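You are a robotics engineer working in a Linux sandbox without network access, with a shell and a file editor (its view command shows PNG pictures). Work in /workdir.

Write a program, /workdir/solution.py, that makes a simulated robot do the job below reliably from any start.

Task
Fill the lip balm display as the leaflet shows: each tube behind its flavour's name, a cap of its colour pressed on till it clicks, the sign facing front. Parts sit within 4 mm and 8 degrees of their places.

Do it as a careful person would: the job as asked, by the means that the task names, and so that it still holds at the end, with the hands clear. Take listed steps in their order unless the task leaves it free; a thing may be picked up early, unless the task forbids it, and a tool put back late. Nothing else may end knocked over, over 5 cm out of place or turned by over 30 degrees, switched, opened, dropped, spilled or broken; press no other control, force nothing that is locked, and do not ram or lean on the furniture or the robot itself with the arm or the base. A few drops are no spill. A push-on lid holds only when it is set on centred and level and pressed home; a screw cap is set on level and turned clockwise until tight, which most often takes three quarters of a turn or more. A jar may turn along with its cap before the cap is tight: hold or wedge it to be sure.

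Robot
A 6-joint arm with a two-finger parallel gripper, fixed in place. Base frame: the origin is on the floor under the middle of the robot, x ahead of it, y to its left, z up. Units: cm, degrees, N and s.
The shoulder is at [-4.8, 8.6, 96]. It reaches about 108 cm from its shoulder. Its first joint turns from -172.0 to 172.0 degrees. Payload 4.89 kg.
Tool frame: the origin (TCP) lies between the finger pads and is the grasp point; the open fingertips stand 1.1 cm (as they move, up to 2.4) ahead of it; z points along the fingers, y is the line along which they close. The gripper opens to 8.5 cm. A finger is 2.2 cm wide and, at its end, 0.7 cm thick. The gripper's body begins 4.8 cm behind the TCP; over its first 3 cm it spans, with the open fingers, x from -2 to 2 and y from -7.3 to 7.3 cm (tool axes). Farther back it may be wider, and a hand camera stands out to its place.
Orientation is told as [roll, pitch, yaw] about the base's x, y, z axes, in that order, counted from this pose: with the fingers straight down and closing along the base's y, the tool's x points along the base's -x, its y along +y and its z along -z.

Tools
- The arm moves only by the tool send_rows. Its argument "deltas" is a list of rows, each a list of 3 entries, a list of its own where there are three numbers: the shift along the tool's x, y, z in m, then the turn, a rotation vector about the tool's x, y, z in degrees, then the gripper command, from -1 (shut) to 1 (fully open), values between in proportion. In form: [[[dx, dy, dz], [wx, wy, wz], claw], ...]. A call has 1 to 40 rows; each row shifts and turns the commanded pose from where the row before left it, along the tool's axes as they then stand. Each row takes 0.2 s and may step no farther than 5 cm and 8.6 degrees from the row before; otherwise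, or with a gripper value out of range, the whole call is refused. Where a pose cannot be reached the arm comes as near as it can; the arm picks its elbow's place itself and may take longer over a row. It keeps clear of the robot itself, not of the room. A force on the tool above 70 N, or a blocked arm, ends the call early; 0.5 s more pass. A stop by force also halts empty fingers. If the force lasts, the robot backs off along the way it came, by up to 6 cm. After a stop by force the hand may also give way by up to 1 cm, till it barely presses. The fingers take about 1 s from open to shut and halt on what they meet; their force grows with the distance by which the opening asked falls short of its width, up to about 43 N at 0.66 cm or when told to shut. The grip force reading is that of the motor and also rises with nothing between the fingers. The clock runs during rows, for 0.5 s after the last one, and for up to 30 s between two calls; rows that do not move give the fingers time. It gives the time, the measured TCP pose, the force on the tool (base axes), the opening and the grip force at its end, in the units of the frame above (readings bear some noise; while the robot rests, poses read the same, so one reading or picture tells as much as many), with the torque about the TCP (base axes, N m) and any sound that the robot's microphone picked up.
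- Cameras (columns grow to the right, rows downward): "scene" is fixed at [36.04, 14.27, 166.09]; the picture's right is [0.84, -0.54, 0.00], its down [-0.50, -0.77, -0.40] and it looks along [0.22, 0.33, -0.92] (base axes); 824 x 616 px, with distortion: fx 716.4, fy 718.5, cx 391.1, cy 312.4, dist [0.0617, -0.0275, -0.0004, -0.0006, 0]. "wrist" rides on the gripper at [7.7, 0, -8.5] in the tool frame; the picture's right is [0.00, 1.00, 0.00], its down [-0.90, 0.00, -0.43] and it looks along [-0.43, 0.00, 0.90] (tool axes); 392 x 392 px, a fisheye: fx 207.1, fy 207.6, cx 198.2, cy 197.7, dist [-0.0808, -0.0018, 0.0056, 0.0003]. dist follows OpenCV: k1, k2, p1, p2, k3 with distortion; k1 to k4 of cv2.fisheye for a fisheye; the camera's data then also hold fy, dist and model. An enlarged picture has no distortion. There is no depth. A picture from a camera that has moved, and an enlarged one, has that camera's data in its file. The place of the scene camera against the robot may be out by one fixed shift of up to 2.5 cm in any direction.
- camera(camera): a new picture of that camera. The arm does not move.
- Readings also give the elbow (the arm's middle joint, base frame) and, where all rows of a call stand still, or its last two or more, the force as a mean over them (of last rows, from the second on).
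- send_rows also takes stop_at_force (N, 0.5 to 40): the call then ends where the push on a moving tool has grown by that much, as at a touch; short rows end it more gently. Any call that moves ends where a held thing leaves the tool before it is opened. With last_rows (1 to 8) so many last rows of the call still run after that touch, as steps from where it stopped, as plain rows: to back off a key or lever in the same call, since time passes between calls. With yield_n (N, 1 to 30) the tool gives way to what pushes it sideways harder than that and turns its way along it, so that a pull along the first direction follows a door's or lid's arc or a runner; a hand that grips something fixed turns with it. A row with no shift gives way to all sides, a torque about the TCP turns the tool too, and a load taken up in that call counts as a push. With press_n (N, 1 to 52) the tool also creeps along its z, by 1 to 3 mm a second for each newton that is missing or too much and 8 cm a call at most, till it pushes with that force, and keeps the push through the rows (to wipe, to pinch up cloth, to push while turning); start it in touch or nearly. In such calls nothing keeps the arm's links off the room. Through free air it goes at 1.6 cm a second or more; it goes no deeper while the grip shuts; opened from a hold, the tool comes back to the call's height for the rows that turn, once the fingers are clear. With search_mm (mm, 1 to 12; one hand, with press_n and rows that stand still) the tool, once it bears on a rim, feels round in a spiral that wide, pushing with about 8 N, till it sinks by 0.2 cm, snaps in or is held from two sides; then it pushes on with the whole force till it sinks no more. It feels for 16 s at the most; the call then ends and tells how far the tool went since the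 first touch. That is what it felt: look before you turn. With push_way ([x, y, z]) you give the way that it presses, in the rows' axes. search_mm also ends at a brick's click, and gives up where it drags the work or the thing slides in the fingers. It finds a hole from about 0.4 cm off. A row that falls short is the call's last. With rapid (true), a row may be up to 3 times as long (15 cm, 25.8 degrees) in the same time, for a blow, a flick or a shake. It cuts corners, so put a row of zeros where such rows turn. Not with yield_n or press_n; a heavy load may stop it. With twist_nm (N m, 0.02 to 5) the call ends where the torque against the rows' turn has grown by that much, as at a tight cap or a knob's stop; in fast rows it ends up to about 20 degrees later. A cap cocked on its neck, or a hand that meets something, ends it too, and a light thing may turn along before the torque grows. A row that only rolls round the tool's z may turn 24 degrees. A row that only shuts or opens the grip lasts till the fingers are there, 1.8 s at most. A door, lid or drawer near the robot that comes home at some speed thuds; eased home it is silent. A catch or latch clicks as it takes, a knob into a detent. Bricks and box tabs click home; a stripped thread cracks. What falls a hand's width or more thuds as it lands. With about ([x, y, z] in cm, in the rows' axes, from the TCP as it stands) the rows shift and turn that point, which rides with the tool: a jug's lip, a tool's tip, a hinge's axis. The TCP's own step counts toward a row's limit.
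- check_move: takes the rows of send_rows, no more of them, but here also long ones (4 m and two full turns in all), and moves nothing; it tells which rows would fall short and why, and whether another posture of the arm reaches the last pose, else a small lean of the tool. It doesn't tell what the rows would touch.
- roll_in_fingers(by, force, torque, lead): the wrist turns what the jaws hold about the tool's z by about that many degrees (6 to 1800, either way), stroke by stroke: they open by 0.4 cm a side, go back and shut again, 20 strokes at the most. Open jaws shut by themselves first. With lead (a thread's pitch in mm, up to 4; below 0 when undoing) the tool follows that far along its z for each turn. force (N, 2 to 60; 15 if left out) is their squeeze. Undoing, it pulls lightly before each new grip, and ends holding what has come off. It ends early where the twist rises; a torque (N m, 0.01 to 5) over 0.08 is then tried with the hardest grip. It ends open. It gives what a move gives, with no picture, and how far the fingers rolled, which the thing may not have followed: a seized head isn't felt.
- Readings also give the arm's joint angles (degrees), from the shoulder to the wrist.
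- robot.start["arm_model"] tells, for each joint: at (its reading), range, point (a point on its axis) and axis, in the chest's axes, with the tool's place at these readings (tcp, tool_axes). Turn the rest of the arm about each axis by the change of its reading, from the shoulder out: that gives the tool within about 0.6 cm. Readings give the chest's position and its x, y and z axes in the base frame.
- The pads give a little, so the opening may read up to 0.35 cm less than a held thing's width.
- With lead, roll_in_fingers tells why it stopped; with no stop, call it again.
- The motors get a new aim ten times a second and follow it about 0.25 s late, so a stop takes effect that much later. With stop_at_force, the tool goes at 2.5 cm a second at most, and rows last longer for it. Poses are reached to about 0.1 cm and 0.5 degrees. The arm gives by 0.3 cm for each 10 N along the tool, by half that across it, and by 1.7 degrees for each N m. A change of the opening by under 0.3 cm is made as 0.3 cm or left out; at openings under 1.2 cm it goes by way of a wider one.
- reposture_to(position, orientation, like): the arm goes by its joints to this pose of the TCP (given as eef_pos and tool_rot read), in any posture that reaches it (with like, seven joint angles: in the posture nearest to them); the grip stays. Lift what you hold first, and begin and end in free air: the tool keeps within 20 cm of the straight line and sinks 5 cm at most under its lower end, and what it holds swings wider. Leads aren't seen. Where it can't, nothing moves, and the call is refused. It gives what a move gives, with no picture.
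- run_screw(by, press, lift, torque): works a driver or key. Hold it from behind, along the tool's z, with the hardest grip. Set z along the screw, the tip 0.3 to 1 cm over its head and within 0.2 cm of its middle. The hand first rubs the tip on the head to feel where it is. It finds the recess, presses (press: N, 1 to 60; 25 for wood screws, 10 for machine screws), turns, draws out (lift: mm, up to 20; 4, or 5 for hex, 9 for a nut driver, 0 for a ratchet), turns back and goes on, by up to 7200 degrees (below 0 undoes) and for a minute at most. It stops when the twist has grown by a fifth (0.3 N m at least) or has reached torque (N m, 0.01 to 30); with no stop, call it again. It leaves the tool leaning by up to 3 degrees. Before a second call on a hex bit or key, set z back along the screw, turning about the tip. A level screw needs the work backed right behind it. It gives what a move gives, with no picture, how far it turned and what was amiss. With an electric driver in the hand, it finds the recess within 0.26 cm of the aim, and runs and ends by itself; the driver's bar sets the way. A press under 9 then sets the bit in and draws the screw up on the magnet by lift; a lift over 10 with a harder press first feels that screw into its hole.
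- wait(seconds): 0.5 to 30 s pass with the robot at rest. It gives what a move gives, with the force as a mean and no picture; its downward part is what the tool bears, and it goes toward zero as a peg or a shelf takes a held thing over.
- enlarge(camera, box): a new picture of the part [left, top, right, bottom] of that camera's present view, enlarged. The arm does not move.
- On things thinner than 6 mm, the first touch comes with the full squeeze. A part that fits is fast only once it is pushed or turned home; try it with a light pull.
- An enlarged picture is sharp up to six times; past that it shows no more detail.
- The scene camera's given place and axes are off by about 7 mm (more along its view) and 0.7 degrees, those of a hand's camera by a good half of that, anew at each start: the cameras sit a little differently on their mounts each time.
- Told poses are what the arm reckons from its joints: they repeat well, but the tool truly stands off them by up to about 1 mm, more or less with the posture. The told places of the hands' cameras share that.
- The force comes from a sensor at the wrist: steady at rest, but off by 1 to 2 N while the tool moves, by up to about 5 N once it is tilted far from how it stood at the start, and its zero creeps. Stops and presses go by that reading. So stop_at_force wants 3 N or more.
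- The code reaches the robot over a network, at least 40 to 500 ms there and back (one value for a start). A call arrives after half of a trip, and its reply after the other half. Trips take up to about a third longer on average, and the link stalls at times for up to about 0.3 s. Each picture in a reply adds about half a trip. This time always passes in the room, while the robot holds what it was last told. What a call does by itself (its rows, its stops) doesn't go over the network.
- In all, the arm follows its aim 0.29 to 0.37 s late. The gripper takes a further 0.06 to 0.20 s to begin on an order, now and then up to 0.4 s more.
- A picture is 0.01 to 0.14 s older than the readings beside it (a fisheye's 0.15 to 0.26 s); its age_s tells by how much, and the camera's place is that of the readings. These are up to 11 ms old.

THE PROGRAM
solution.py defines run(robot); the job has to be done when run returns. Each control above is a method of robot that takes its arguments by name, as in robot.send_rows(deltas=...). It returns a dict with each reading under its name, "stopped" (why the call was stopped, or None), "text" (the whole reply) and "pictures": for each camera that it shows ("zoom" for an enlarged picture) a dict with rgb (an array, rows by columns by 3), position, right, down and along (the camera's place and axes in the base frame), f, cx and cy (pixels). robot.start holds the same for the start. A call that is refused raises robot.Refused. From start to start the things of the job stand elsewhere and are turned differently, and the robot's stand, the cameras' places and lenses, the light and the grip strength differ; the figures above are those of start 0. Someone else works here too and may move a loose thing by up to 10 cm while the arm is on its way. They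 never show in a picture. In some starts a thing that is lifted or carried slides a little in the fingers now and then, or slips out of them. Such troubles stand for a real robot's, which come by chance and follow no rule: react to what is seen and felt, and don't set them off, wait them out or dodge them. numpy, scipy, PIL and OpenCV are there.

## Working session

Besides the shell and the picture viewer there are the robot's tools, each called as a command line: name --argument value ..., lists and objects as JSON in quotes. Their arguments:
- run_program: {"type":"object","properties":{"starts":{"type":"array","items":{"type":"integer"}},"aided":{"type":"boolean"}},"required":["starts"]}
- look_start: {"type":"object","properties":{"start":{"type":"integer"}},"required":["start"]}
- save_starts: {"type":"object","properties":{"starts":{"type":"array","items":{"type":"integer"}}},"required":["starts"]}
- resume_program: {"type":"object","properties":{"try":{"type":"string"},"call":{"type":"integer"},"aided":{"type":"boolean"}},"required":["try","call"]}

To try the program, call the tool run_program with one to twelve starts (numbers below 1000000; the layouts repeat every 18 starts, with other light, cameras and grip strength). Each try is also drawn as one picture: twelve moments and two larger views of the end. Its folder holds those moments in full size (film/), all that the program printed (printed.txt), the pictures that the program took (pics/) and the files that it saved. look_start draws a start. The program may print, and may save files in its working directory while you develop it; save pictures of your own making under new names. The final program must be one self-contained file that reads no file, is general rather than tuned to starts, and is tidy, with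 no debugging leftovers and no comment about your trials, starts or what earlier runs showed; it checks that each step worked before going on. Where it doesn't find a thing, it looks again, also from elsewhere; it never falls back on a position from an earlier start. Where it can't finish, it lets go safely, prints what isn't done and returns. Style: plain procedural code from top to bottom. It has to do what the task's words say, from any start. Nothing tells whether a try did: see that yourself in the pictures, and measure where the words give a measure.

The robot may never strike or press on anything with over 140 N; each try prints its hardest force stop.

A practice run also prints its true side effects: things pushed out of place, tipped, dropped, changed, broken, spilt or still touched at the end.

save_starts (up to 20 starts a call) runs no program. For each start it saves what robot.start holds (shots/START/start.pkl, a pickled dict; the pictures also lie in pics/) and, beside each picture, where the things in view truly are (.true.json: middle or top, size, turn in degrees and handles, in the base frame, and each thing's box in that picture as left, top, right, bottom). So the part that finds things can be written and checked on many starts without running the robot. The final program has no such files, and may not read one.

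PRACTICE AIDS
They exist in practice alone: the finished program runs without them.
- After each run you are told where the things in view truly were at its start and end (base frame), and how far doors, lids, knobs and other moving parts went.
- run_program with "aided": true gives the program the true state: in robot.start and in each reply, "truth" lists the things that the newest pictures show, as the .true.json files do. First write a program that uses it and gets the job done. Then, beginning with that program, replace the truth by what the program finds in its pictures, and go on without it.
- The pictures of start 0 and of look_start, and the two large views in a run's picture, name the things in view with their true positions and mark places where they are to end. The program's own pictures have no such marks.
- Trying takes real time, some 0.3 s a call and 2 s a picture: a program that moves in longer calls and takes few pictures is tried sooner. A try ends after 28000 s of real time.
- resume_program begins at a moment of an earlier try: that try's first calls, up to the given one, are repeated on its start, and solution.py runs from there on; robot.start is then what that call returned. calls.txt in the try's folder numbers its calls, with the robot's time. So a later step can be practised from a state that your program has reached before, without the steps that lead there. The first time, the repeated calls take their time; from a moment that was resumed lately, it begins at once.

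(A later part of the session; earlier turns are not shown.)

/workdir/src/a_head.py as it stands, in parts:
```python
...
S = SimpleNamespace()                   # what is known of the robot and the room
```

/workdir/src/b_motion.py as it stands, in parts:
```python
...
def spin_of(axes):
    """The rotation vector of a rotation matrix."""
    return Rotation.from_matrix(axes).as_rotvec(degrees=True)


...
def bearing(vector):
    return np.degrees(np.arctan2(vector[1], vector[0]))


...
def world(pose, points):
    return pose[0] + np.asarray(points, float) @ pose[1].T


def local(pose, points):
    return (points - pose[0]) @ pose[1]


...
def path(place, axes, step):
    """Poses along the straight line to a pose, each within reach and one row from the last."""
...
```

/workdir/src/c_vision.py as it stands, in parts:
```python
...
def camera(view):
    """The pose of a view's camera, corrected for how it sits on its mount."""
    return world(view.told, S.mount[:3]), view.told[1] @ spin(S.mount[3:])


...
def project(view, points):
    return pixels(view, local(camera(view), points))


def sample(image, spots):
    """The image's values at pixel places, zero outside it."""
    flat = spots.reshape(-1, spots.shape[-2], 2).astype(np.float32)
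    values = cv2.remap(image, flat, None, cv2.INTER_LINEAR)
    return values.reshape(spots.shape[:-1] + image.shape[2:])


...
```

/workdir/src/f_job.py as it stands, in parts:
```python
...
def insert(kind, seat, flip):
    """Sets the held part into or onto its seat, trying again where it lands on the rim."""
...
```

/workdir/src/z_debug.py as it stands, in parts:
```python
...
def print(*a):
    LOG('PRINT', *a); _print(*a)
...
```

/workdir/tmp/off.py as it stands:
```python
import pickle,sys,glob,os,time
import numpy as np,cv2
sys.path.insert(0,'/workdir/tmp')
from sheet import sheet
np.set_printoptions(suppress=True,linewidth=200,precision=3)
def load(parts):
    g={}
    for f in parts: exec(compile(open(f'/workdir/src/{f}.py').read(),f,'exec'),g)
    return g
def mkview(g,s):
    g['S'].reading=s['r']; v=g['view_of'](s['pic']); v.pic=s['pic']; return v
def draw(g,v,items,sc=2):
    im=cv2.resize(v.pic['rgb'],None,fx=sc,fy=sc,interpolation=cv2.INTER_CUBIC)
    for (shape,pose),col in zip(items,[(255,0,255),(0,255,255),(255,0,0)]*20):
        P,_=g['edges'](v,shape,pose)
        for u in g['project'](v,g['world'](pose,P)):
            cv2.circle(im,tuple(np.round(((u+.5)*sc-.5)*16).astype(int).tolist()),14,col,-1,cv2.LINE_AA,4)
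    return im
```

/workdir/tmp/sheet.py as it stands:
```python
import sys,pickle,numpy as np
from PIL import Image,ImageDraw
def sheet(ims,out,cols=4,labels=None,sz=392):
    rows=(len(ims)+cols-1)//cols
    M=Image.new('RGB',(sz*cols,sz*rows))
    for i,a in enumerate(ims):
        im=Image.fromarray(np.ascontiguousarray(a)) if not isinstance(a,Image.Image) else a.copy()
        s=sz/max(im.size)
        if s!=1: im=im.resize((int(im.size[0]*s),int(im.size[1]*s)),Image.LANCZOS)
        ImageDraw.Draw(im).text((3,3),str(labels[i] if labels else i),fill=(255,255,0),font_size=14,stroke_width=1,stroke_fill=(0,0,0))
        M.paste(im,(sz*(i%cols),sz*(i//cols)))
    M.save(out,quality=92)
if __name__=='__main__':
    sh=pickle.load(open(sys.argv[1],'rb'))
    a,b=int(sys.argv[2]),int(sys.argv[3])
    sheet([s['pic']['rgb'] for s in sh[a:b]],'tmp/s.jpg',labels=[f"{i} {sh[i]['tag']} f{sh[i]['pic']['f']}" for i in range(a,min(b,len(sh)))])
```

```bash
cd /workdir; cat runs/010_start25/log.txt; cat runs/010_start25/printed.txt | tail -30
```

```text
3   #2 find_display DISPLAY like 0.76 at [65.88, 39.52, 74.17] d [-0.11, -0.12, 0.36] rot [0.0, 0.0, 0.5]
8   #3 calibrate DISPLAY like 0.78 at [65.8, 39.59, 74.11] d [-0.09, -0.05, -0.06] rot [0.0, 0.0, 0.0]
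12   #4 calibrate DISPLAY like 0.77 at [66.53, 39.46, 73.94] d [0.19, 0.63, -0.23] rot [0.0, 0.0, -0.0]
18   #5 calibrate DISPLAY like 0.76 at [65.61, 40.3, 73.89] d [-0.82, -0.09, -0.28] rot [0.0, 0.0, 0.0]
21   #6 calibrate DISPLAY like 0.78 at [65.7, 39.54, 73.83] d [-0.06, -0.17, -0.34] rot [0.0, 0.0, -0.0]
24   #7 calibrate DISPLAY like 0.77 at [65.73, 39.61, 74.23] d [-0.12, -0.12, 0.06] rot [0.0, 0.0, -0.0]
24 PRINT ['mint', 'rose', 'honey'] [0.32, 0.35, 0.55, 0.12, -0.02, -0.2]
24 == sd7
29   #9 find_sign SIGN_IN_REST like 0.57 at [69.97, 17.23, 74.26] d [-0.04, -0.26, -0.06] rot [0.0, 0.0, 0.0]
33   #10 pick_sign SIGN like 0.78 at [70.01, 17.22, 74.13] d [0.01, -0.05, -0.13] rot [0.0, 0.0, -0.0]
38   #11 pick_sign SIGN like 0.66 at [69.97, 17.24, 74.3] d [0.0, -0.05, 0.16] rot [0.0, 0.0, -0.2]
46   settle [0.05, -0.04, 0.08] [0.08, 0.18, 0.12] stretch 55.31
49   sink 4.91 8 False z 80.62 foot  F [-0.2, -0.3, 0.5] open 2.83 
54   took [69.97, 17.24, 74.3] head 64.98 tilt 0 open 0.6 27.6
59   #12 follow_display DISPLAY like 0.63 at [66.17, 39.99, 73.89] d [0.04, -0.02, 0.06] rot [0.0, 0.0, 0.1]
60   #13 measure_entry DISPLAY like 0.62 at [66.17, 39.99, 73.84] d [-0.0, -0.0, -0.04] rot [0.0, 0.0, -0.0]
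60   #13 measure_held SIGN like 0.34 at [72.4, 41.73, 86.01] d [0.27, 0.07, 0.77] rot [0.0, 2.4, 1.0]
60   held [-2.27, 0.08, 5.56] [0.2, 2.4, -0.9]
60   entry [-0.0, -0.0, 1.6]
68   settle [-0.0, -0.01, -0.04] [0.13, -0.29, -0.08] stretch 68.28
72   sink 2.3 4 True z 87.18 foot [72.61, 41.43, 81.72] F [1.3, 2.4, -0.1] open 0.6 
74   sink 1.6 9 True z 87.1 foot [72.59, 41.47, 81.63] F [1.2, 1.9, -0.4] open 0.6 
77   #14 seated SIGN like 0.45 at [72.59, 42.4, 79.66] d [-0.95, 0.19, -1.08] rot [0.5, 4.4, -0.0]
77   -> False
77 PRINT sign False
77 == tm3
82   #16 parts 
82   #17 parts m(54,60) m(57,66) m(54,57) m(52,54) m(51,51) m(56,62) r(56,56) r(49,59) r(59,62) h(50,59) h(60,57) h(53,65)
82   #18 parts 
82   #19 parts h(57,6)
86   #20 parts m(52,54) m(54,60) m(56,64) m(57,66) r(48,63) r(59,62) r(56,56) h(50,58) h(53,64) h(60,57)
89   #21 pick_round TUBE_HEAD like 0.59 at [51.79, 54.21, 74.34] d [0.03, 0.09, 0.06] rot [0.0, 0.0, 0.0]
98   settle [0.03, 0.05, 0.01] [0.09, 0.05, 0.05] stretch 61.15
101   sink 5.22 8 False z 79.98 foot  F [-0.9, -0.1, 0.9] open 2.79 
106   took [51.79, 54.21, 74.34] head 27.55 tilt 0 open 1.48 29.0
110   #22 follow_display DISPLAY like 0.63 at [66.31, 39.97, 73.81] d [0.05, 0.14, -0.03] rot [0.0, 0.0, -1.2]
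112   #23 measure_entry HOLE like 0.54 at [68.22, 45.48, 79.63] d [-0.03, 0.05, 0.02] rot [0.0, 0.0, 0.0]
112   #23 measure_held TUBE like 0.55 at [68.37, 45.57, 81.9] d [0.32, 0.11, -0.72] rot [0.0, 2.2, 0.0]
112   held [-0.26, 0.11, 6.36] [0.1, 2.2, -0.0]
112   entry [-0.03, 0.05, 2.02]
120   settle [0.04, -0.04, -0.01] [0.04, 0.29, 0.14] stretch 66.05
123   sink 2.7 4 True z 85.29 foot [68.22, 45.47, 78.94] F [-0.3, -0.2, 1.7] open 1.48 
125   sink 2.0 9 True z 85.29 foot [68.22, 45.47, 78.94] F [-0.3, -0.3, 1.5] open 1.48 
129   #24 seated TUBE_HEAD like 0.43 at [68.36, 45.43, 77.26] d [0.05, 0.18, -0.35] rot [0.5, -1.9, 0.0]
129   -> False
129 PRINT not seated tube [-5.0, 2.9, 3.8]
129 == tr3
134   #25 parts m(54,60) m(57,66) m(56,64) r(48,63) r(59,62) r(56,56) h(50,59) h(53,65) h(60,57)
138   #26 pick_round TUBE_HEAD like 0.57 at [55.99, 55.87, 74.34] d [-0.09, 0.07, 0.07] rot [0.0, 0.0, 0.0]
146   settle [0.02, 0.01, -0.02] [-0.04, -0.13, 0.39] stretch 65.12
149   sink 5.11 8 False z 79.9 foot  F [-0.1, 0.0, 0.6] open 2.76 
154   took [55.99, 55.87, 74.34] head 26.31 tilt 0 open 1.48 28.8
158   #27 follow_display DISPLAY like 0.56 at [66.3, 40.02, 73.8] d [-0.04, -0.0, -0.01] rot [0.0, 0.0, -0.0]
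160   #28 measure_entry HOLE like 0.49 at [69.2, 40.56, 79.62] d [0.03, 0.05, 0.02] rot [0.0, 0.0, 0.0]
160   #28 measure_held TUBE like 0.46 at [69.31, 40.67, 81.9] d [0.3, 0.1, -0.68] rot [-0.0, 1.9, -0.0]
160   held [-0.27, 0.1, 6.26] [-0.1, 2.0, 0.4]
160   entry [0.03, 0.05, 2.02]
168   settle [0.04, 0.07, -0.02] [-0.22, 0.16, 0.03] stretch 64.18
171   sink 2.7 4 True z 85.22 foot [69.21, 40.59, 78.97] F [-0.4, -1.0, 1.7] open 1.48 
173   sink 2.0 9 True z 85.22 foot [69.21, 40.59, 78.97] F [-0.1, -1.0, 1.8] open 1.48 
176   #29 seated TUBE_HEAD like 0.71 at [69.22, 40.54, 77.71] d [0.06, 0.06, 0.11] rot [0.1, 0.1, -0.0]
176   -> True
176 == th3
182   #30 parts m(54,60) m(57,66) m(56,64) r(48,63) r(59,62) h(50,59) h(53,65) h(60,57)
186   #31 pick_round TUBE_HEAD like 0.6 at [50.06, 58.61, 74.34] d [0.06, 0.01, 0.07] rot [0.0, 0.0, 0.0]
194   settle [-0.02, 0.05, 0.01] [0.13, -0.05, -0.18] stretch 63.48
197   sink 5.14 8 False z 79.81 foot  F [-0.2, -0.4, 1.1] open 2.76 
202   took [50.06, 58.61, 74.34] head 26.28 tilt 0 open 1.52 28.8
207   #32 follow_display DISPLAY like 0.49 at [66.3, 40.0, 73.8] d [0.02, -0.01, 0.0] rot [0.0, 0.0, -0.1]
209   #33 measure_entry HOLE like 0.51 at [70.19, 35.67, 79.62] d [0.01, 0.08, 0.02] rot [0.0, 0.0, 0.0]
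209   #33 measure_held TUBE like 0.49 at [70.42, 35.85, 81.81] d [0.31, 0.12, -0.69] rot [-0.0, 2.1, -0.0]
209   held [-0.32, 0.12, 6.17] [0.1, 2.2, -0.2]
209   entry [0.01, 0.08, 2.02]
217   settle [0.02, 0.0, 0.01] [0.4, -0.01, 0.27] stretch 62.28
220   sink 2.7 4 True z 85.14 foot [70.23, 35.72, 78.98] F [-0.6, -0.5, 0.4] open 1.52 
222   sink 2.0 9 True z 85.14 foot [70.23, 35.72, 78.98] F [-0.3, -0.6, 1.0] open 1.52 
226   #34 seated TUBE_HEAD like 0.72 at [70.19, 35.65, 77.72] d [0.02, 0.08, 0.12] rot [0.0, 0.0, 0.0]
226   -> True
226 == cm3
231   #36 parts 
231   #37 parts m(54,60) m(57,66) r(49,63) r(59,62) h(60,57) h(53,64) h(31,69)
231   #38 parts m(54,24) m(57,20) m(49,17) r(49,20) r(58,24) r(57,15) h(50,25) h(53,20) h(53,16)
231   #39 parts m(54,24) m(57,20) m(49,16) r(49,20) r(58,24) r(57,15) h(50,25) h(53,20) h(53,16)
234   #40 parts m(49,16) m(54,24) m(58,19) r(49,20) r(57,15) r(58,24) h(53,16) h(50,25) h(53,20)
239   #41 pick_round CAP like 0.48 at [48.95, 16.35, 74.22] d [0.02, -0.01, -0.05] rot [0.0, 0.0, 0.0]
247   settle [0.01, 0.01, -0.02] [0.08, 0.07, -0.32] stretch 35.1
249   sink 3.58 8 False z 77.0 foot  F [0.7, 0.5, 1.2] open 2.79 
254   took [48.95, 16.35, 74.22] head 41.22 tilt 0 open 1.6 28.7
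259   #42 follow_display DISPLAY like 0.58 at [66.31, 39.96, 73.83] d [0.04, 0.0, 0.02] rot [0.0, 0.0, 0.0]
261   #43 measure_entry TUBE_HEAD like 0.45 at [68.39, 45.45, 77.59] d [0.02, 0.21, -0.03] rot [2.0, -0.9, 0.0]
261   #43 measure_held CAP like 0.37 at [68.08, 45.7, 86.7] d [-0.01, 0.13, -0.02] rot [0.0, -0.1, -0.0]
261   held [0.06, 0.13, 2.81] [0.1, -0.1, -0.3]
261   entry [-0.08, -0.0, 1.26]
269   settle [0.0, -0.02, -0.02] [-0.01, 0.04, 0.16] stretch 67.59
273   sink 2.0 4 True z 85.22 foot [68.09, 45.49, 82.41] F [-2.8, -1.2, 0.6] open 1.6 
277   sink 1.6 26 False z 83.9 foot [68.02, 45.54, 81.09] F [-5.9, -0.9, 6.9] open 1.6 
281   #44 seated CAP like 0.5 at [67.49, 45.39, 81.61] d [-0.1, -0.68, -0.92] rot [-10.0, 0.3, -0.0]
281   -> False
281 PRINT not seated cap [-5.0, 2.9, 8.7]
281 == cr3
287   #45 parts m(54,24) m(58,19) r(49,20) r(57,15) r(58,24) h(53,20) h(50,25) h(53,16)
291   #46 pick_round CAP like 0.55 at [49.47, 20.47, 74.23] d [0.06, 0.02, -0.05] rot [0.0, 0.0, 0.0]
299   settle [0.02, 0.0, -0.0] [-0.36, -0.05, -0.26] stretch 37.2
302   sink 3.59 8 False z 76.98 foot  F [-1.1, 0.1, 1.2] open 2.79 
307   took [49.47, 20.47, 74.23] head 41.26 tilt 0 open 1.6 28.4
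312   #47 follow_display DISPLAY like 0.48 at [66.48, 40.1, 73.82] d [-0.11, 0.2, -0.01] rot [0.0, 0.0, -1.0]
313   #48 measure_entry TUBE_HEAD like 0.67 at [69.35, 40.62, 77.7] d [-0.01, 0.01, 0.08] rot [-0.0, 0.0, 0.0]
313   #48 measure_held CAP like 0.49 at [69.17, 40.75, 86.84] d [-0.05, 0.16, 0.04] rot [0.0, 0.1, -0.0]
313   held [0.04, 0.15, 2.72] [-0.3, -0.0, -0.3]
313   entry [-0.0, 0.02, 1.38]
321   settle [0.01, 0.05, 0.02] [0.09, 0.08, -0.06] stretch 65.88
326   sink 2.0 4 True z 85.39 foot [69.42, 40.63, 82.67] F [-1.5, -0.1, 2.0] open 1.6 
330   sink 1.6 26 False z 84.9 foot [69.54, 40.66, 82.18] F [-1.1, -0.5, 21.2] open 1.6 snap
334   #49 seated CAP like 0.51 at [69.45, 40.63, 82.44] d [0.0, 0.11, -0.08] rot [-0.3, -0.1, -0.0]
334   -> True
334 == ch3
340   #50 parts m(54,24) m(58,19) r(57,15) r(58,24) h(53,20) h(50,25) h(53,16)
344   #51 pick_round CAP like 0.58 at [53.07, 15.85, 74.27] d [0.14, -0.12, -0.0] rot [0.0, 0.0, 0.0]
352   settle [0.0, -0.02, -0.02] [-0.05, 0.22, 0.08] stretch 38.84
354   sink 3.53 8 False z 77.1 foot  F [-0.2, -1.1, 0.7] open 2.79 snap
359   took [53.07, 15.85, 74.27] head 40.22 tilt 0 open 1.6 28.5
364   #52 follow_display DISPLAY like 0.51 at [66.42, 40.1, 73.83] d [-0.01, -0.06, 0.01] rot [0.0, 0.0, -0.0]
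365   #53 measure_entry TUBE_HEAD like 0.68 at [70.22, 35.72, 77.64] d [-0.01, 0.06, 0.01] rot [-0.1, 0.0, 0.0]
365   #53 measure_held CAP like 0.53 at [70.06, 35.93, 86.76] d [-0.0, 0.13, -0.03] rot [0.0, 0.3, -0.0]
365   held [-0.03, 0.13, 2.85] [0.1, 0.1, 0.1]
365   entry [-0.01, 0.07, 1.31]
374   settle [-0.04, -0.03, 0.02] [-0.3, -0.01, 0.13] stretch 63.94
378   sink 2.0 4 True z 85.5 foot [70.26, 35.7, 82.64] F [-0.7, -0.6, 2.0] open 1.6 
382   sink 1.6 26 False z 84.96 foot [70.42, 35.71, 82.11] F [-1.3, -0.5, 21.1] open 1.6 snap
386   #54 seated CAP like 0.54 at [70.22, 35.71, 82.66] d [-0.01, 0.06, 0.13] rot [0.3, 0.1, -0.0]
386   -> True
386 == tm-2
392   #55 parts m(54,60) m(56,64) m(57,66) r(48,63) r(59,62) h(53,65) h(60,57)
395   #56 pick_round TUBE_HEAD like 0.61 at [54.4, 60.24, 74.36] d [-0.01, 0.04, 0.09] rot [0.0, 0.0, 0.0]
404   settle [-0.02, -0.01, -0.04] [0.09, 0.04, 0.31] stretch 67.41
407   sink 5.07 8 False z 79.91 foot  F [-0.2, -0.7, 0.8] open 2.79 snap
412   took [54.4, 60.24, 74.36] head 25.19 tilt 0 open 1.52 29.3
416   #57 follow_display DISPLAY like 0.49 at [66.43, 40.1, 73.82] d [0.01, 0.01, -0.01] rot [0.0, 0.0, 0.1]
418   #58 measure_entry HOLE like 0.27 at [64.13, 44.76, 78.44] d [0.0, 0.07, 0.02] rot [0.0, 0.0, 0.0]
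418   #58 measure_held TUBE like 0.55 at [64.21, 44.94, 80.79] d [0.27, 0.11, -0.73] rot [0.0, 2.1, -0.0]
418   held [-0.29, 0.11, 6.27] [0.1, 2.1, 0.3]
418   entry None
421   #59 follow_display DISPLAY like 0.5 at [66.45, 40.11, 73.83] d [-0.01, 0.02, 0.02] rot [0.0, 0.0, 0.0]
423   #60 measure_entry HOLE like 0.35 at [64.12, 44.78, 78.43] d [-0.01, 0.04, 0.0] rot [0.0, 0.0, 0.0]
423   #60 measure_held TUBE like 0.56 at [63.8, 44.74, 81.99] d [-0.25, 0.05, 0.47] rot [-0.0, -1.5, 0.0]
423   held [-0.06, 0.16, 5.79] [0.1, 0.7, 0.3]
423   entry [-0.01, 0.04, 2.0]
431   settle [-0.04, 0.02, 0.03] [-0.37, -0.2, -0.14] stretch 62.95
434   sink 2.7 4 True z 83.69 foot [64.23, 44.75, 77.9] F [0.1, 0.1, 0.5] open 1.52 
439   sink 2.0 9 True z 82.04 foot [64.25, 44.75, 76.25] F [-0.3, -0.4, 1.9] open 1.52 
443   #61 seated TUBE_HEAD like 0.66 at [64.1, 44.7, 76.49] d [0.06, 0.01, 0.05] rot [0.0, 0.1, 0.0]
443   -> True
443 == tr-2
448   #62 parts m(57,66) r(48,63) r(59,62) h(53,65) h(60,57)
452   #63 pick_round TUBE_HEAD like 0.56 at [48.47, 63.0, 74.33] d [0.06, 0.0, 0.05] rot [0.0, 0.0, 0.0]
460   settle [0.05, -0.09, 0.02] [0.14, -0.01, -0.13] stretch 66.12
464   sink 5.16 8 False z 79.82 foot  F [0.0, -1.3, 1.0] open 2.79 
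469   took [48.47, 63.0, 74.33] head 40.33 tilt 0 open 1.52 28.8
473   #64 follow_display DISPLAY like 0.45 at [66.47, 40.11, 73.78] d [-0.0, 0.02, -0.05] rot [0.0, 0.0, -0.1]
475   #65 measure_entry HOLE like 0.52 at [65.01, 39.85, 78.4] d [0.0, 0.02, 0.02] rot [0.0, 0.0, 0.0]
475   #65 measure_held TUBE like 0.54 at [64.92, 40.08, 81.49] d [-0.04, 0.14, -0.01] rot [0.0, -0.1, -0.0]
475   held [0.05, 0.14, 5.5] [0.1, -0.0, -0.1]
475   entry [0.0, 0.02, 2.02]
483   settle [0.02, -0.05, -0.04] [0.12, -0.12, 0.21] stretch 61.21
489   sink 2.7 4 True z 81.92 foot [65.03, 39.82, 76.42] F [-0.4, -1.6, 1.7] open 1.52 
492   #66 seated TUBE_HEAD like 0.66 at [64.99, 39.81, 76.47] d [0.04, -0.01, 0.09] rot [0.0, 0.0, 0.0]
492   -> True
492 == th-2
498   #67 parts m(57,66) m(56,64) r(59,62) h(53,65) h(60,57)
502   #68 pick_round TUBE_HEAD like 0.63 at [60.25, 57.54, 74.39] d [-0.07, 0.06, 0.12] rot [0.0, 0.0, 0.0]
510   settle [0.01, -0.03, -0.06] [-0.31, -0.04, -0.11] stretch 69.21
513   sink 5.02 8 False z 79.92 foot  F [-1.2, -0.4, 1.4] open 2.79 
518   took [60.25, 57.54, 74.39] head 25.21 tilt 0 open 1.52 28.3
522   #69 follow_display DISPLAY like 0.5 at [66.44, 40.09, 73.82] d [0.02, -0.03, 0.04] rot [0.0, 0.0, -0.0]
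524   #70 measure_entry HOLE like 0.48 at [65.89, 34.89, 78.42] d [0.03, 0.04, 0.0] rot [0.0, 0.0, 0.0]
524   #70 measure_held TUBE like 0.43 at [66.11, 34.99, 80.46] d [0.38, 0.11, -0.87] rot [0.0, 2.5, -0.0]
524   held [-0.42, 0.11, 6.4] [-0.3, 2.4, -0.1]
524   entry [0.03, 0.04, 2.0]
532   settle [-0.01, -0.04, -0.01] [0.13, -0.17, 0.12] stretch 57.86
536   sink 2.7 4 True z 84.04 foot [65.93, 34.89, 77.67] F [-1.0, -0.9, 1.6] open 1.52 
538   sink 2.0 9 True z 84.04 foot [65.93, 34.89, 77.67] F [-1.1, -0.6, 1.0] open 1.52 
541   #71 seated TUBE_HEAD like 0.41 at [66.77, 35.0, 75.46] d [0.07, 0.92, -0.97] rot [5.2, -0.8, 0.0]
541   -> False
541 PRINT not seated tube [5.0, -1.5, 2.6]
541 == cm-2
547   #72 parts m(54,24) m(58,19) r(57,15) r(58,24) h(50,25) h(53,20)
552   #73 pick_round CAP like 0.51 at [54.14, 24.02, 74.27] d [0.25, 0.13, -0.0] rot [0.0, 0.0, 0.0]
560   settle [-0.02, 0.02, -0.01] [-0.21, 0.09, -0.1] stretch 43.02
562   sink 3.54 8 False z 77.14 foot  F [-0.7, -1.0, 1.9] open 2.79 
567   took [54.14, 24.02, 74.27] head -49.8 tilt 0 open 1.6 29.1
572   #74 follow_display DISPLAY like 0.39 at [66.44, 40.11, 73.79] d [-0.01, -0.0, -0.03] rot [0.0, 0.0, 0.0]
575   #76 find_display DISPLAY like 0.39 at [66.38, 40.07, 76.73] d [-0.05, -0.01, 0.57] rot [0.0, 0.0, 0.6]
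575   #77 find_display DISPLAY like 0.17 at [62.85, 99.39, 73.59] d [-1.19, 0.55, -1.56] rot [0.0, 0.0, 1.3]
575   #78 find_display DISPLAY like 0.18 at [62.87, 100.51, 72.93] d [-1.12, 0.31, -1.56] rot [0.0, 0.0, 1.2]
580   #80 find_display DISPLAY like 0.39 at [66.44, 40.1, 73.86] d [-0.06, -0.05, 0.26] rot [0.0, 0.0, 0.2]
580   #81 find_display DISPLAY like 0.11 at [66.9, 94.46, 70.98] d [0.23, -0.14, -0.85] rot [0.0, 0.0, -1.7]
580   #82 find_display DISPLAY like 0.14 at [66.1, 95.2, 72.94] d [0.54, -1.27, 1.12] rot [0.0, 0.0, 3.7]
586   #84 find_display DISPLAY like 0.43 at [66.41, 40.14, 73.73] d [-0.18, -0.05, -0.09] rot [0.0, 0.0, 0.2]
586   #85 find_display DISPLAY like 0.17 at [109.37, -25.45, 75.23] d [0.9, -1.07, 1.4] rot [0.0, 0.0, 0.4]
592   #87 find_display DISPLAY like 0.37 at [66.4, 40.1, 73.92] d [0.11, 0.02, -0.35] rot [0.0, 0.0, 0.4]
598   #89 find_display DISPLAY like 0.22 at [60.6, -56.57, 74.71] d [1.06, -0.09, 1.17] rot [0.0, 0.0, 4.2]
598   #90 find_display DISPLAY like 0.2 at [61.57, -48.18, 71.51] d [-1.06, 0.82, -1.45] rot [0.0, 0.0, -2.5]
598   #91 find_display DISPLAY like 0.05 at [66.66, 39.43, 73.95] d [0.3, 0.28, -0.62] rot [0.0, 0.0, 0.3]
['mint', 'rose', 'honey'] [ 0.31794935  0.35199493  0.54996864  0.12345172 -0.01674921 -0.19992792]
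sign False
not seated tube [-5.   2.9  3.8]
not seated cap [-5.   2.9  8.7]
not seated tube [ 5.  -1.5  2.6]
ot fit(kind, flavour, seat):
           ~~~^^^^^^^^^^^^^^^^^^^^^
  File "solution.py", line 969, in fit
    r = _fit(kind, flavour, seat); LOG('  ->', r); return r
  File "solution.py", line 899, in fit
    insert(kind, seat, flip)
    ~~~~~~^^^^^^^^^^^^^^^^^^
  File "solution.py", line 857, in insert
    turn = approach(kind, seat, flip)
  File "solution.py", line 850, in approach
    if follow_display():
       ~~~~~~~~~~~~~~^^
  File "solution.py", line 586, in follow_display
    find_display(before[0], [S.table])
    ~~~~~~~~~~~~^^^^^^^^^^^^^^^^^^^^^^
  File "solution.py", line 576, in find_display
    raise LookupError("the display was not found")
LookupError: the display was not found

real 293 cpu 37
```

View /workdir/runs/010_start25/film.png

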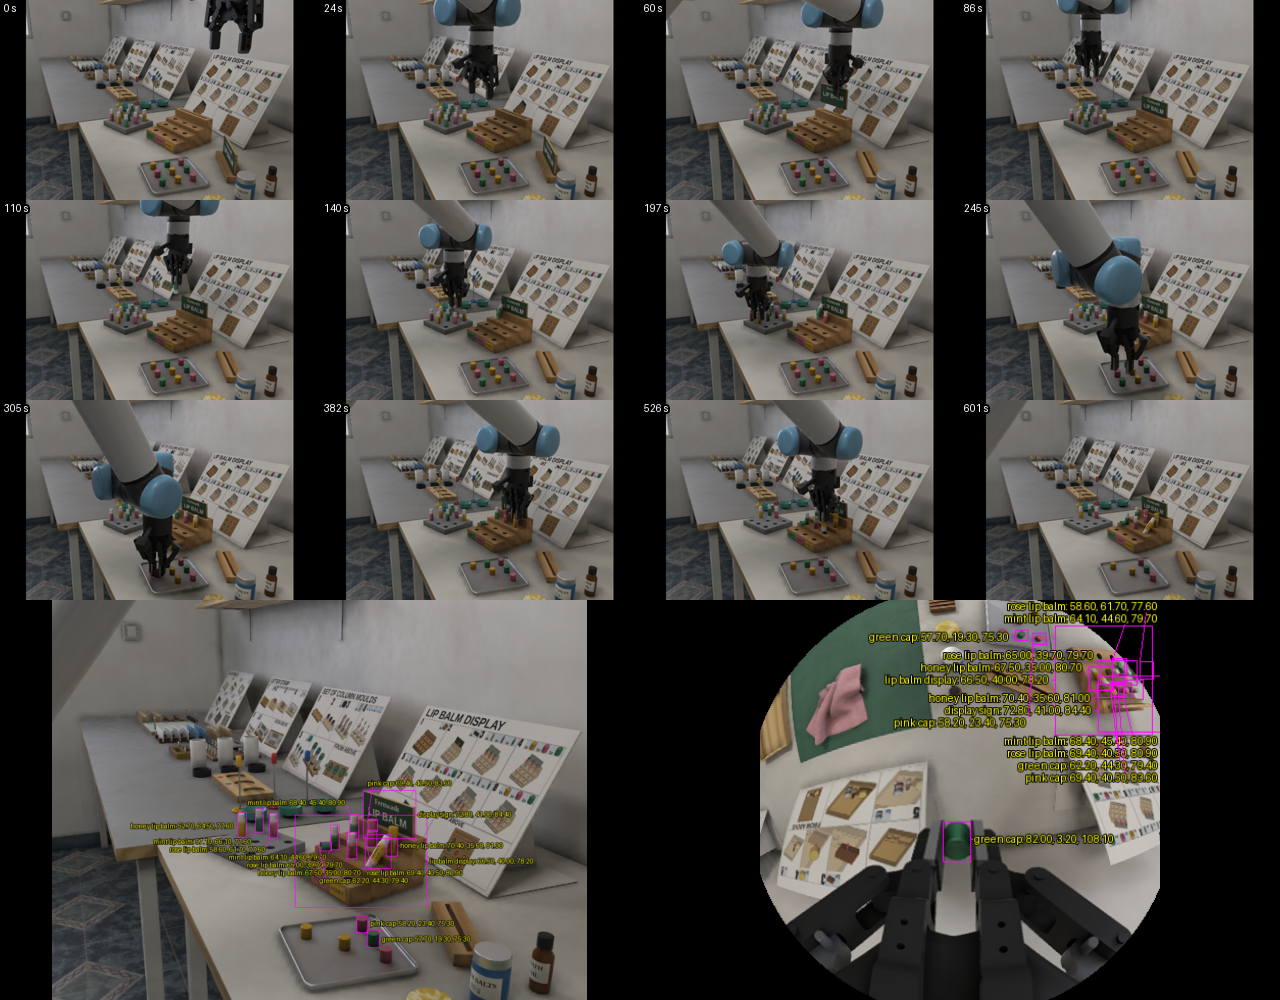

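```bash
cd /workdir; cat > tmp/show.py <<'E'
import sys,pickle
sys.path.insert(0,'/workdir/tmp')
from off import *
g=load(['a_head','b_motion','c_vision','d_shapes','e_find','f_job'])
sh=pickle.load(open(sys.argv[1]+'/shots.pkl','rb'))
raw='raw' in sys.argv
ids=[int(a) for a in sys.argv[2:] if a.lstrip('-').isdigit()]
ims=[]
for i in ids:
    s=sh[i]; g['S'].mount=s['mount']; v=mkview(g,s)
    ims.append(draw(g,v,[] if raw else [(g[f[0]],f[1]) for f in s['fits'] if f[0] in g]))
n=len(ims); cols=min(n,3) if n<=6 else 4
sheet(ims,'tmp/s.jpg',cols=cols,labels=[f"{i} {sh[i]['tag']}" for i in ids],sz=520 if n<=6 else 392)
E
python3 tmp/show.py runs/010_start25 13 23 65 70 43 44
```

```text
(no output)
```

View /workdir/tmp/s.jpg

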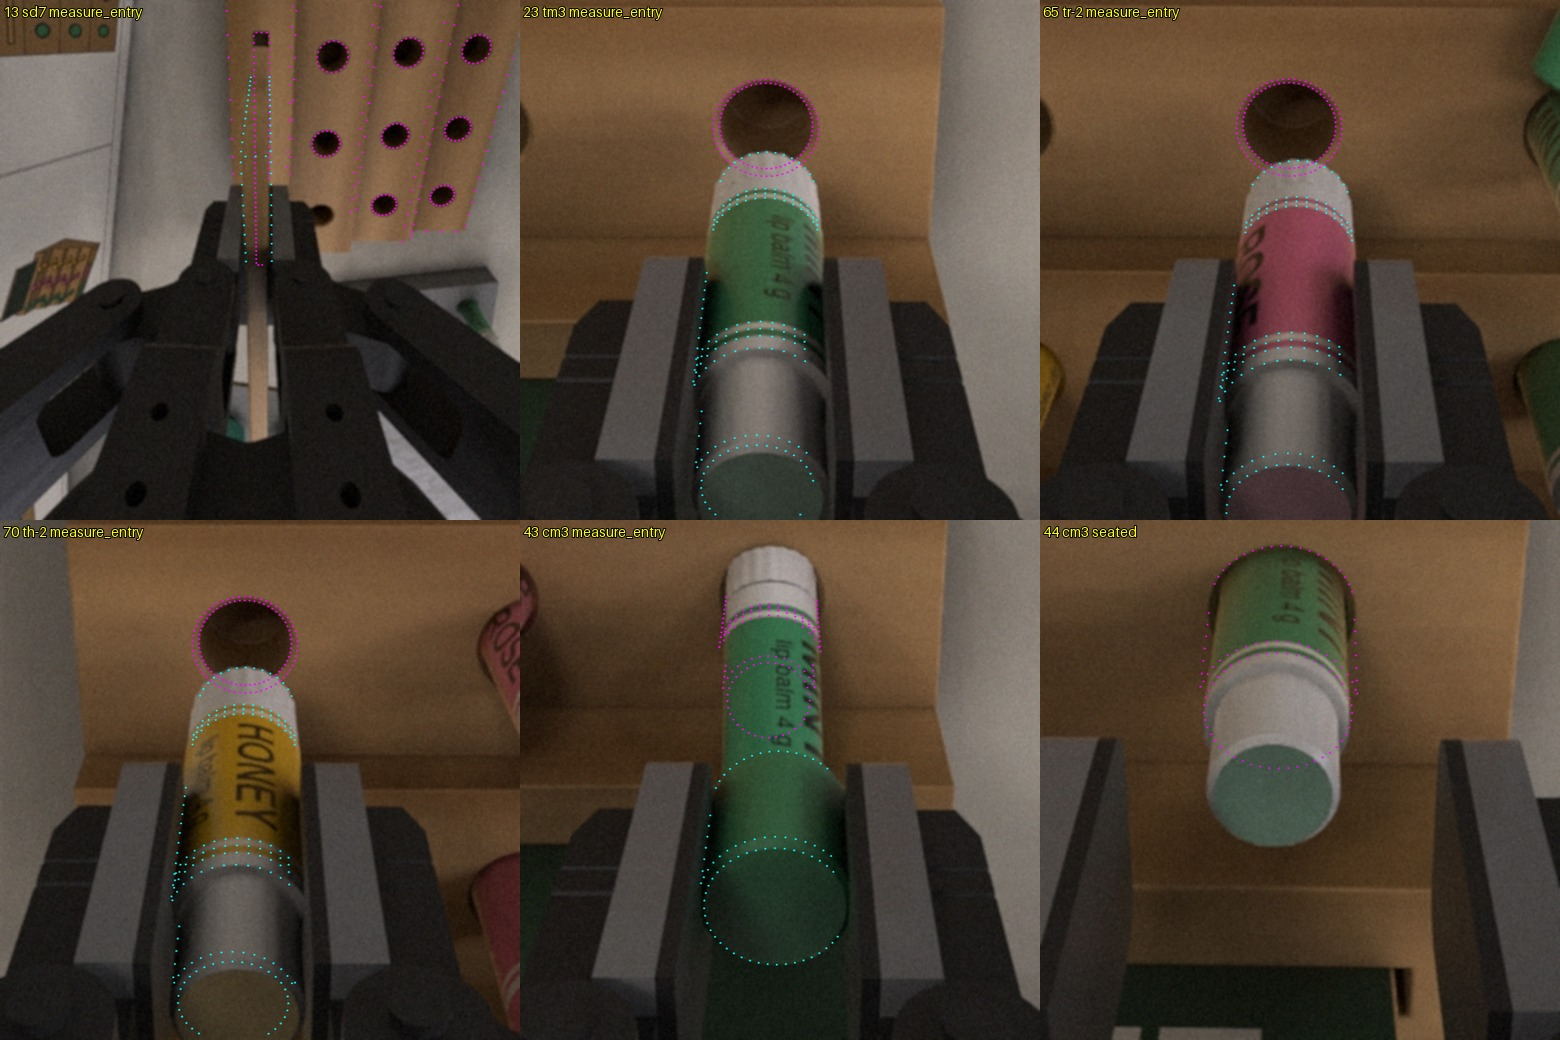

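```bash
cd /workdir; cat > tmp/u1.py <<'E'
import sys,pickle
sys.path.insert(0,'/workdir/tmp')
from off import *
g=load(['a_head','b_motion','c_vision','d_shapes','e_find','f_job']); globals().update({k:v for k,v in g.items() if not k.startswith('__')})
sh=pickle.load(open('runs/010_start25/shots.pkl','rb'))
ims=[]
for i in (23,28,33,58,65,70):
    s=sh[i]; S.mount=s['mount']; v=mkview(g,s)
    h=s['held']; pose=world(v.hand,h[0]+[0,.13,0]), v.hand[1]@h[1]
    eye=local(pose,camera(v)[0]); a0=bearing(eye)
    zs=np.arange(-0.4,6.6,0.01); an=np.arange(-80,81,1.)
    r=np.where(zs>4.885,.658,.79)
    P=np.dstack([r[:,None]*np.cos(np.radians(a0+an)),r[:,None]*np.sin(np.radians(a0+an)),zs[:,None]+0*an])
    im=sample(v.pic['rgb'].astype(np.float32),project(v,world(pose,P)))
    ims.append(im[::-1])
    prof=im[:,60:100].mean(1); d=np.linalg.norm(np.gradient(ndimage.gaussian_filter1d(prof,1.5,axis=0),axis=0),axis=1)
    pk=[k for k in range(1,len(d)-1) if d[k]>d[k-1] and d[k]>=d[k+1] and d[k]>1.2]
    print(i,h[0],' '.join(f"{zs[k]:.2f}({d[k]:.0f})" for k in pk))
cv2.imwrite('tmp/s.jpg',np.hstack(ims)[...,::-1]*1.5)
E
python3 tmp/u1.py
```

```text
23 [ 0.057 -0.     5.643] 0.05(13) 1.26(11) 1.38(11) 1.51(11) 1.97(1) 2.33(1) 2.44(2) 3.21(1) 3.28(2) 3.59(2) 3.72(1) 3.92(2) 4.42(14) 4.55(15) 4.68(14) 4.88(11) 4.93(3) 6.14(1) 6.34(12)
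28 [0.034 0.    5.579] 0.04(10) 1.23(6) 1.36(6) 1.49(6) 1.94(2) 2.18(1) 2.31(2) 2.43(2) 3.07(1) 3.18(1) 3.25(2) 3.39(1) 3.56(2) 3.70(3) 3.89(3) 4.40(8) 4.52(8) 4.64(8) 4.86(6) 4.94(2) 6.10(1) 6.30(7)
33 [-0.012 -0.     5.487] 0.04(12) 1.24(7) 1.37(6) 1.50(7) 4.41(8) 4.54(8) 4.67(8) 4.88(8) 4.93(2) 6.32(7)
58 [-0.022 -0.     5.538] -0.07(13) 0.63(1) 0.74(1) 1.15(11) 1.27(11) 1.40(11) 4.33(13) 4.46(12) 4.58(12) 4.82(10) 4.89(11) 6.13(1) 6.25(10)
65 [0.012 0.    5.484] -0.11(12) 1.12(8) 1.24(8) 1.37(8) 4.31(9) 4.44(9) 4.56(9) 4.79(11) 4.89(13) 6.04(2) 6.09(1) 6.23(10)
70 [-0.039  0.     5.528] 0.02(13) 1.22(7) 1.35(7) 1.48(7) 1.77(7) 1.86(5) 2.06(5) 2.15(6) 2.25(5) 2.35(3) 2.58(4) 2.68(5) 2.77(6) 2.85(5) 2.94(2) 3.08(4) 3.16(5) 3.26(6) 3.35(4) 3.62(2) 3.84(4) 3.95(4) 4.38(7) 4.51(7) 4.64(7) 4.85(7) 4.91(3) 6.14(1) 6.28(7)[ WARN:0@0.493] global loadsave.cpp:1063 imwrite_ Unsupported depth image for selected encoder is fallbacked to CV_8U.
```

View /workdir/tmp/s.jpg

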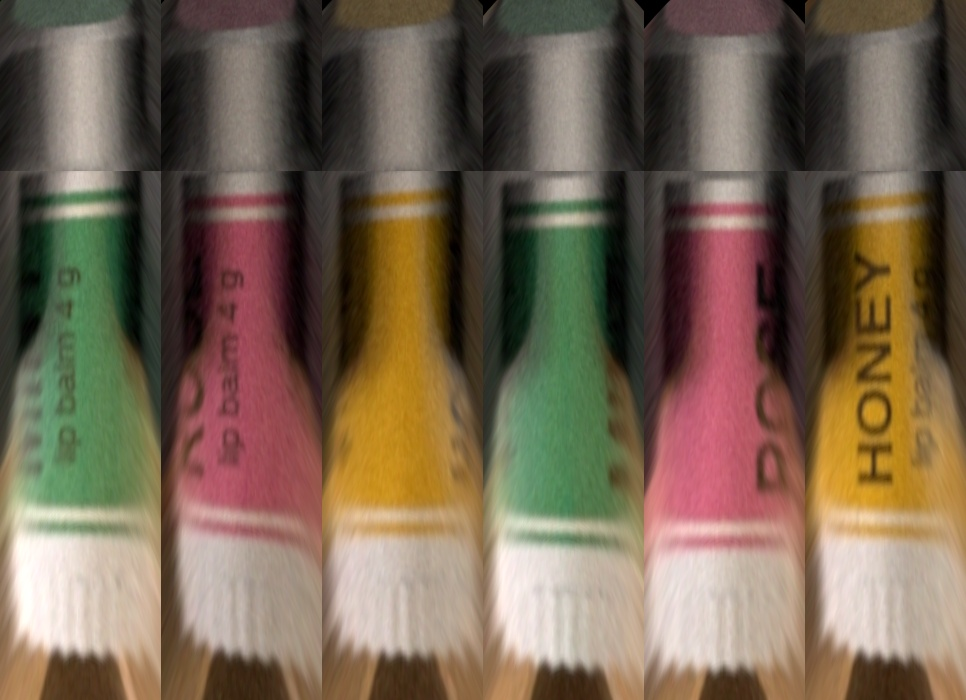

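```bash
cd /workdir; cat > tmp/u2.py <<'E'
import sys,pickle
sys.path.insert(0,'/workdir/tmp')
from off import *
g=load(['a_head','b_motion','c_vision','d_shapes','e_find','f_job']); globals().update({k:v for k,v in g.items() if not k.startswith('__')})
sh=pickle.load(open('runs/010_start25/shots.pkl','rb'))
ims=[]
for i in (11,21,23,28,58,65,43,44):
    s=sh[i]; S.mount=s['mount']; v=mkview(g,s)
    ys=np.arange(-3,3,0.015); zs=np.arange(3,-2,-0.015)
    Y,Z=np.meshgrid(ys,zs); P=np.dstack([Y*0+1.1,Y,Z])
    im=sample(v.pic['rgb'].astype(np.float32),project(v,world(v.hand,P)))
    prof=im[(zs<2.0)&(zs>1.0)].mean(0).mean(1); d=np.gradient(ndimage.gaussian_filter1d(prof,1.5))
    pk=[k for k in range(1,len(d)-1) if abs(d[k])>abs(d[k-1]) and abs(d[k])>=abs(d[k+1]) and abs(d[k])>1.5]
    print(i,s['r']['opening'],' '.join(f"{ys[k]:.2f}({d[k]:.0f})" for k in pk))
    ims.append(np.clip(im*1.8,0,255).astype(np.uint8))
sheet(ims,'tmp/s.jpg',cols=4,sz=400)
E
python3 tmp/u2.py
```

```text
11 2.83 -1.96(-4) -1.48(-4) -1.33(2) -0.09(5) 0.30(2) 0.38(-5) 0.47(2) 1.46(-4) 1.64(5) 2.13(5)
21 2.79 -1.47(4) -1.36(2) -1.26(2) -1.12(4) 0.78(-2) 1.43(-4) 1.52(-5) 1.68(7) 2.18(3) 2.34(-7)
23 1.48 -2.53(4) -2.40(3) -1.20(5) -0.69(-10) -0.54(2) -0.45(-3) -0.30(3) 0.62(-2) 0.77(2) 0.84(-3) 1.01(9) 1.50(-4) 2.09(10)
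28 1.48 -2.53(3) -2.44(3) -1.23(5) -0.72(-8) -0.57(2) -0.48(-2) -0.34(3) -0.21(2) 0.24(-2) 0.53(-2) 0.62(-3) 0.71(2) 0.81(-2) 0.98(8) 1.49(-6)
58 1.52 -2.50(4) -1.62(-2) -1.21(4) -0.70(-10) -0.55(2) -0.45(-3) -0.30(3) 0.53(-2) 0.77(2) 0.83(-4) 1.01(9) 1.50(-3) 1.97(4)
65 1.52 -2.55(4) -1.63(-2) -1.21(4) -0.70(-9) -0.55(2) -0.45(-3) -0.34(2) -0.21(7) 0.38(-2) 0.45(-2) 0.57(-3) 0.77(2) 0.84(-3) 0.99(9) 1.50(-5) 2.96(-2)
43 1.6 -2.50(3) -2.43(3) -1.27(6) -0.76(-9) -0.52(-2) -0.36(2) 0.39(-2) 1.04(9) 1.53(-2) 1.95(8) 2.85(-10)
44 2.79 -1.80(6) -1.39(-10) -1.23(4) -0.42(9) 0.47(3) 0.57(5) 0.66(-18) 1.43(-2) 1.53(-4) 1.70(9) 2.19(6) 2.46(-11)
```

View /workdir/tmp/s.jpg

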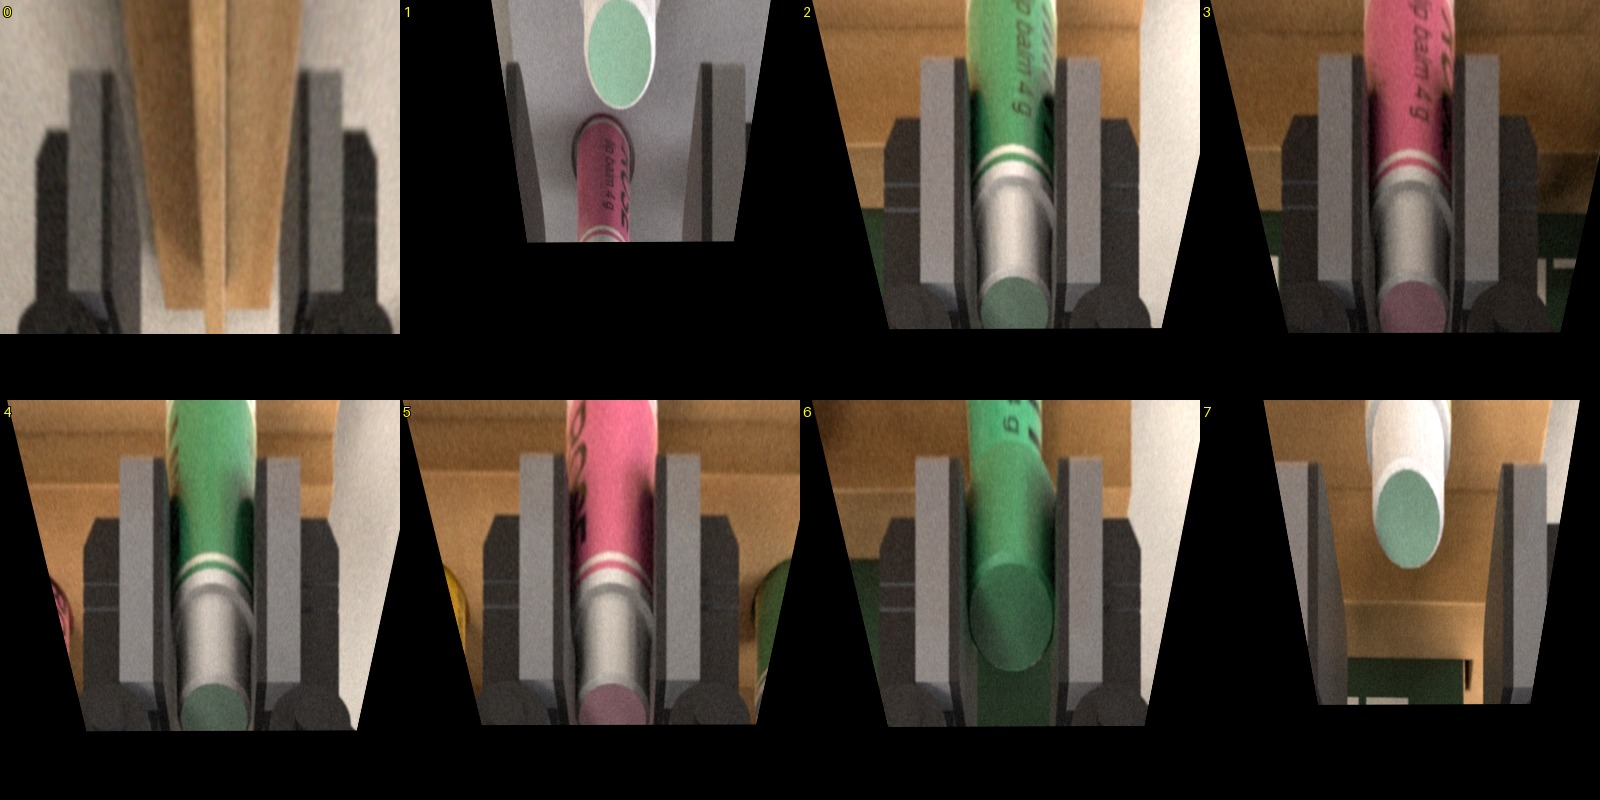

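```bash
cd /workdir; cat > tmp/u3.py <<'E'
import sys,pickle
sys.path.insert(0,'/workdir/tmp')
from off import *
g=load(['a_head','b_motion','c_vision','d_shapes','e_find','f_job']); globals().update({k:v for k,v in g.items() if not k.startswith('__')})
sh=pickle.load(open('runs/010_start25/shots.pkl','rb'))
for i in (0,1,2,3,4,11,17,21,23,28,58,65,43,44):
    s=sh[i]; S.mount=s['mount']; v=mkview(g,s)
    p=s['pic']
    print(i,local(v.hand,v.told[0]),spin_of(v.hand[1].T@v.told[1]),p['f'],p.get('fy'),p['cx'],p['cy'],p['rgb'].shape,p.get('age_s'))
print({k:v for k,v in p.items() if k!='rgb'}); print(s['r'])
E
python3 tmp/u3.py
```

```text
0 [ 7.67   0.103 -8.4  ] [-20.029 -19.93   88.432] 207.1 207.6 198.2 197.7 (392, 392, 3) 0.173
1 [ 7.643  0.039 -8.4  ] [-20.053 -19.929  88.363] 207.1 207.6 198.2 197.7 (392, 392, 3) 0.178
2 [ 7.657  0.036 -8.4  ] [-20.066 -19.943  88.367] 454.8 None 395.8 353.7 (392, 392, 3) 0.163
3 [ 7.646  0.044 -8.34 ] [-20.017 -19.983  88.43 ] 445.8 None 197.9 368.5 (392, 392, 3) 0.169
4 [ 7.639 -0.037 -8.359] [-20.049 -19.981  88.364] 282.1 None 195.3 328.7 (392, 392, 3) 0.181
11 [ 7.582  0.014 -8.403] [-20.065 -19.955  88.334] 358.9 None 198.4 124.0 (392, 392, 3) 0.167
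17 [ 7.613  0.079 -8.377] [-20.022 -19.922  88.362] 266.3 None -15.2 311.3 (392, 392, 3) 0.183
21 [ 7.624  0.077 -8.413] [-19.962 -19.914  88.36 ] 1174.6 None 190.3 111.2 (392, 392, 3) 0.188
23 [ 7.64   0.09  -8.427] [-20.004 -19.87   88.376] 779.9 None 201.0 124.7 (392, 392, 3) 0.187
28 [ 7.656  0.065 -8.407] [-20.016 -19.878  88.44 ] 774.8 None 199.7 119.7 (392, 392, 3) 0.181
58 [ 7.636  0.091 -8.393] [-20.023 -19.94   88.412] 779.9 None 205.7 121.3 (392, 392, 3) 0.162
65 [ 7.652  0.08  -8.384] [-20.036 -19.872  88.432] 775.8 None 208.8 126.7 (392, 392, 3) 0.172
43 [ 7.626  0.071 -8.387] [-20.002 -19.92   88.376] 827.4 None 212.7 109.6 (392, 392, 3) 0.177
44 [ 7.606  0.095 -8.393] [-19.984 -19.87   88.415] 1035.3 None 204.5 70.2 (392, 392, 3) 0.171
{'position': array([60.75, 44.04, 95.6 ]), 'right': array([-0.192,  0.981,  0.003]), 'down': array([0.888, 0.173, 0.426]), 'along': array([ 0.417,  0.085, -0.905]), 'f': 1035.3, 'cx': 204.5, 'cy': 70.2, 'age_s': 0.171}
{'stopped': None, 'time_s': 281.3, 'eef_pos': [68.2, 45.42, 87.18], 'tool_rot': [0.1, 0.2, 11.1], 'contact_force': [-0.1, 0.4, -0.5], 'mean force': [-0.35, -0.14, -0.2], 'ft_torque': [-0.06, -0.03, -0.01], 'opening': 2.79, 'gripper_force': 0.1, 'joint angles': [26.1, 44.3, 0.0, 68.1, 112.3, 89.8, 15.0], 'elbow': [32.42, 13.7, 126.41], "joints allow a turn about the tool's z of": [160.0, -190.0], 'chest position': [-0.01, 0.01, 96.01], 'chest axes': [[1.0, 0.0, 0.0], [0.0, 1.0, 0.0], [0.0, 0.0, 1.0]]}
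```

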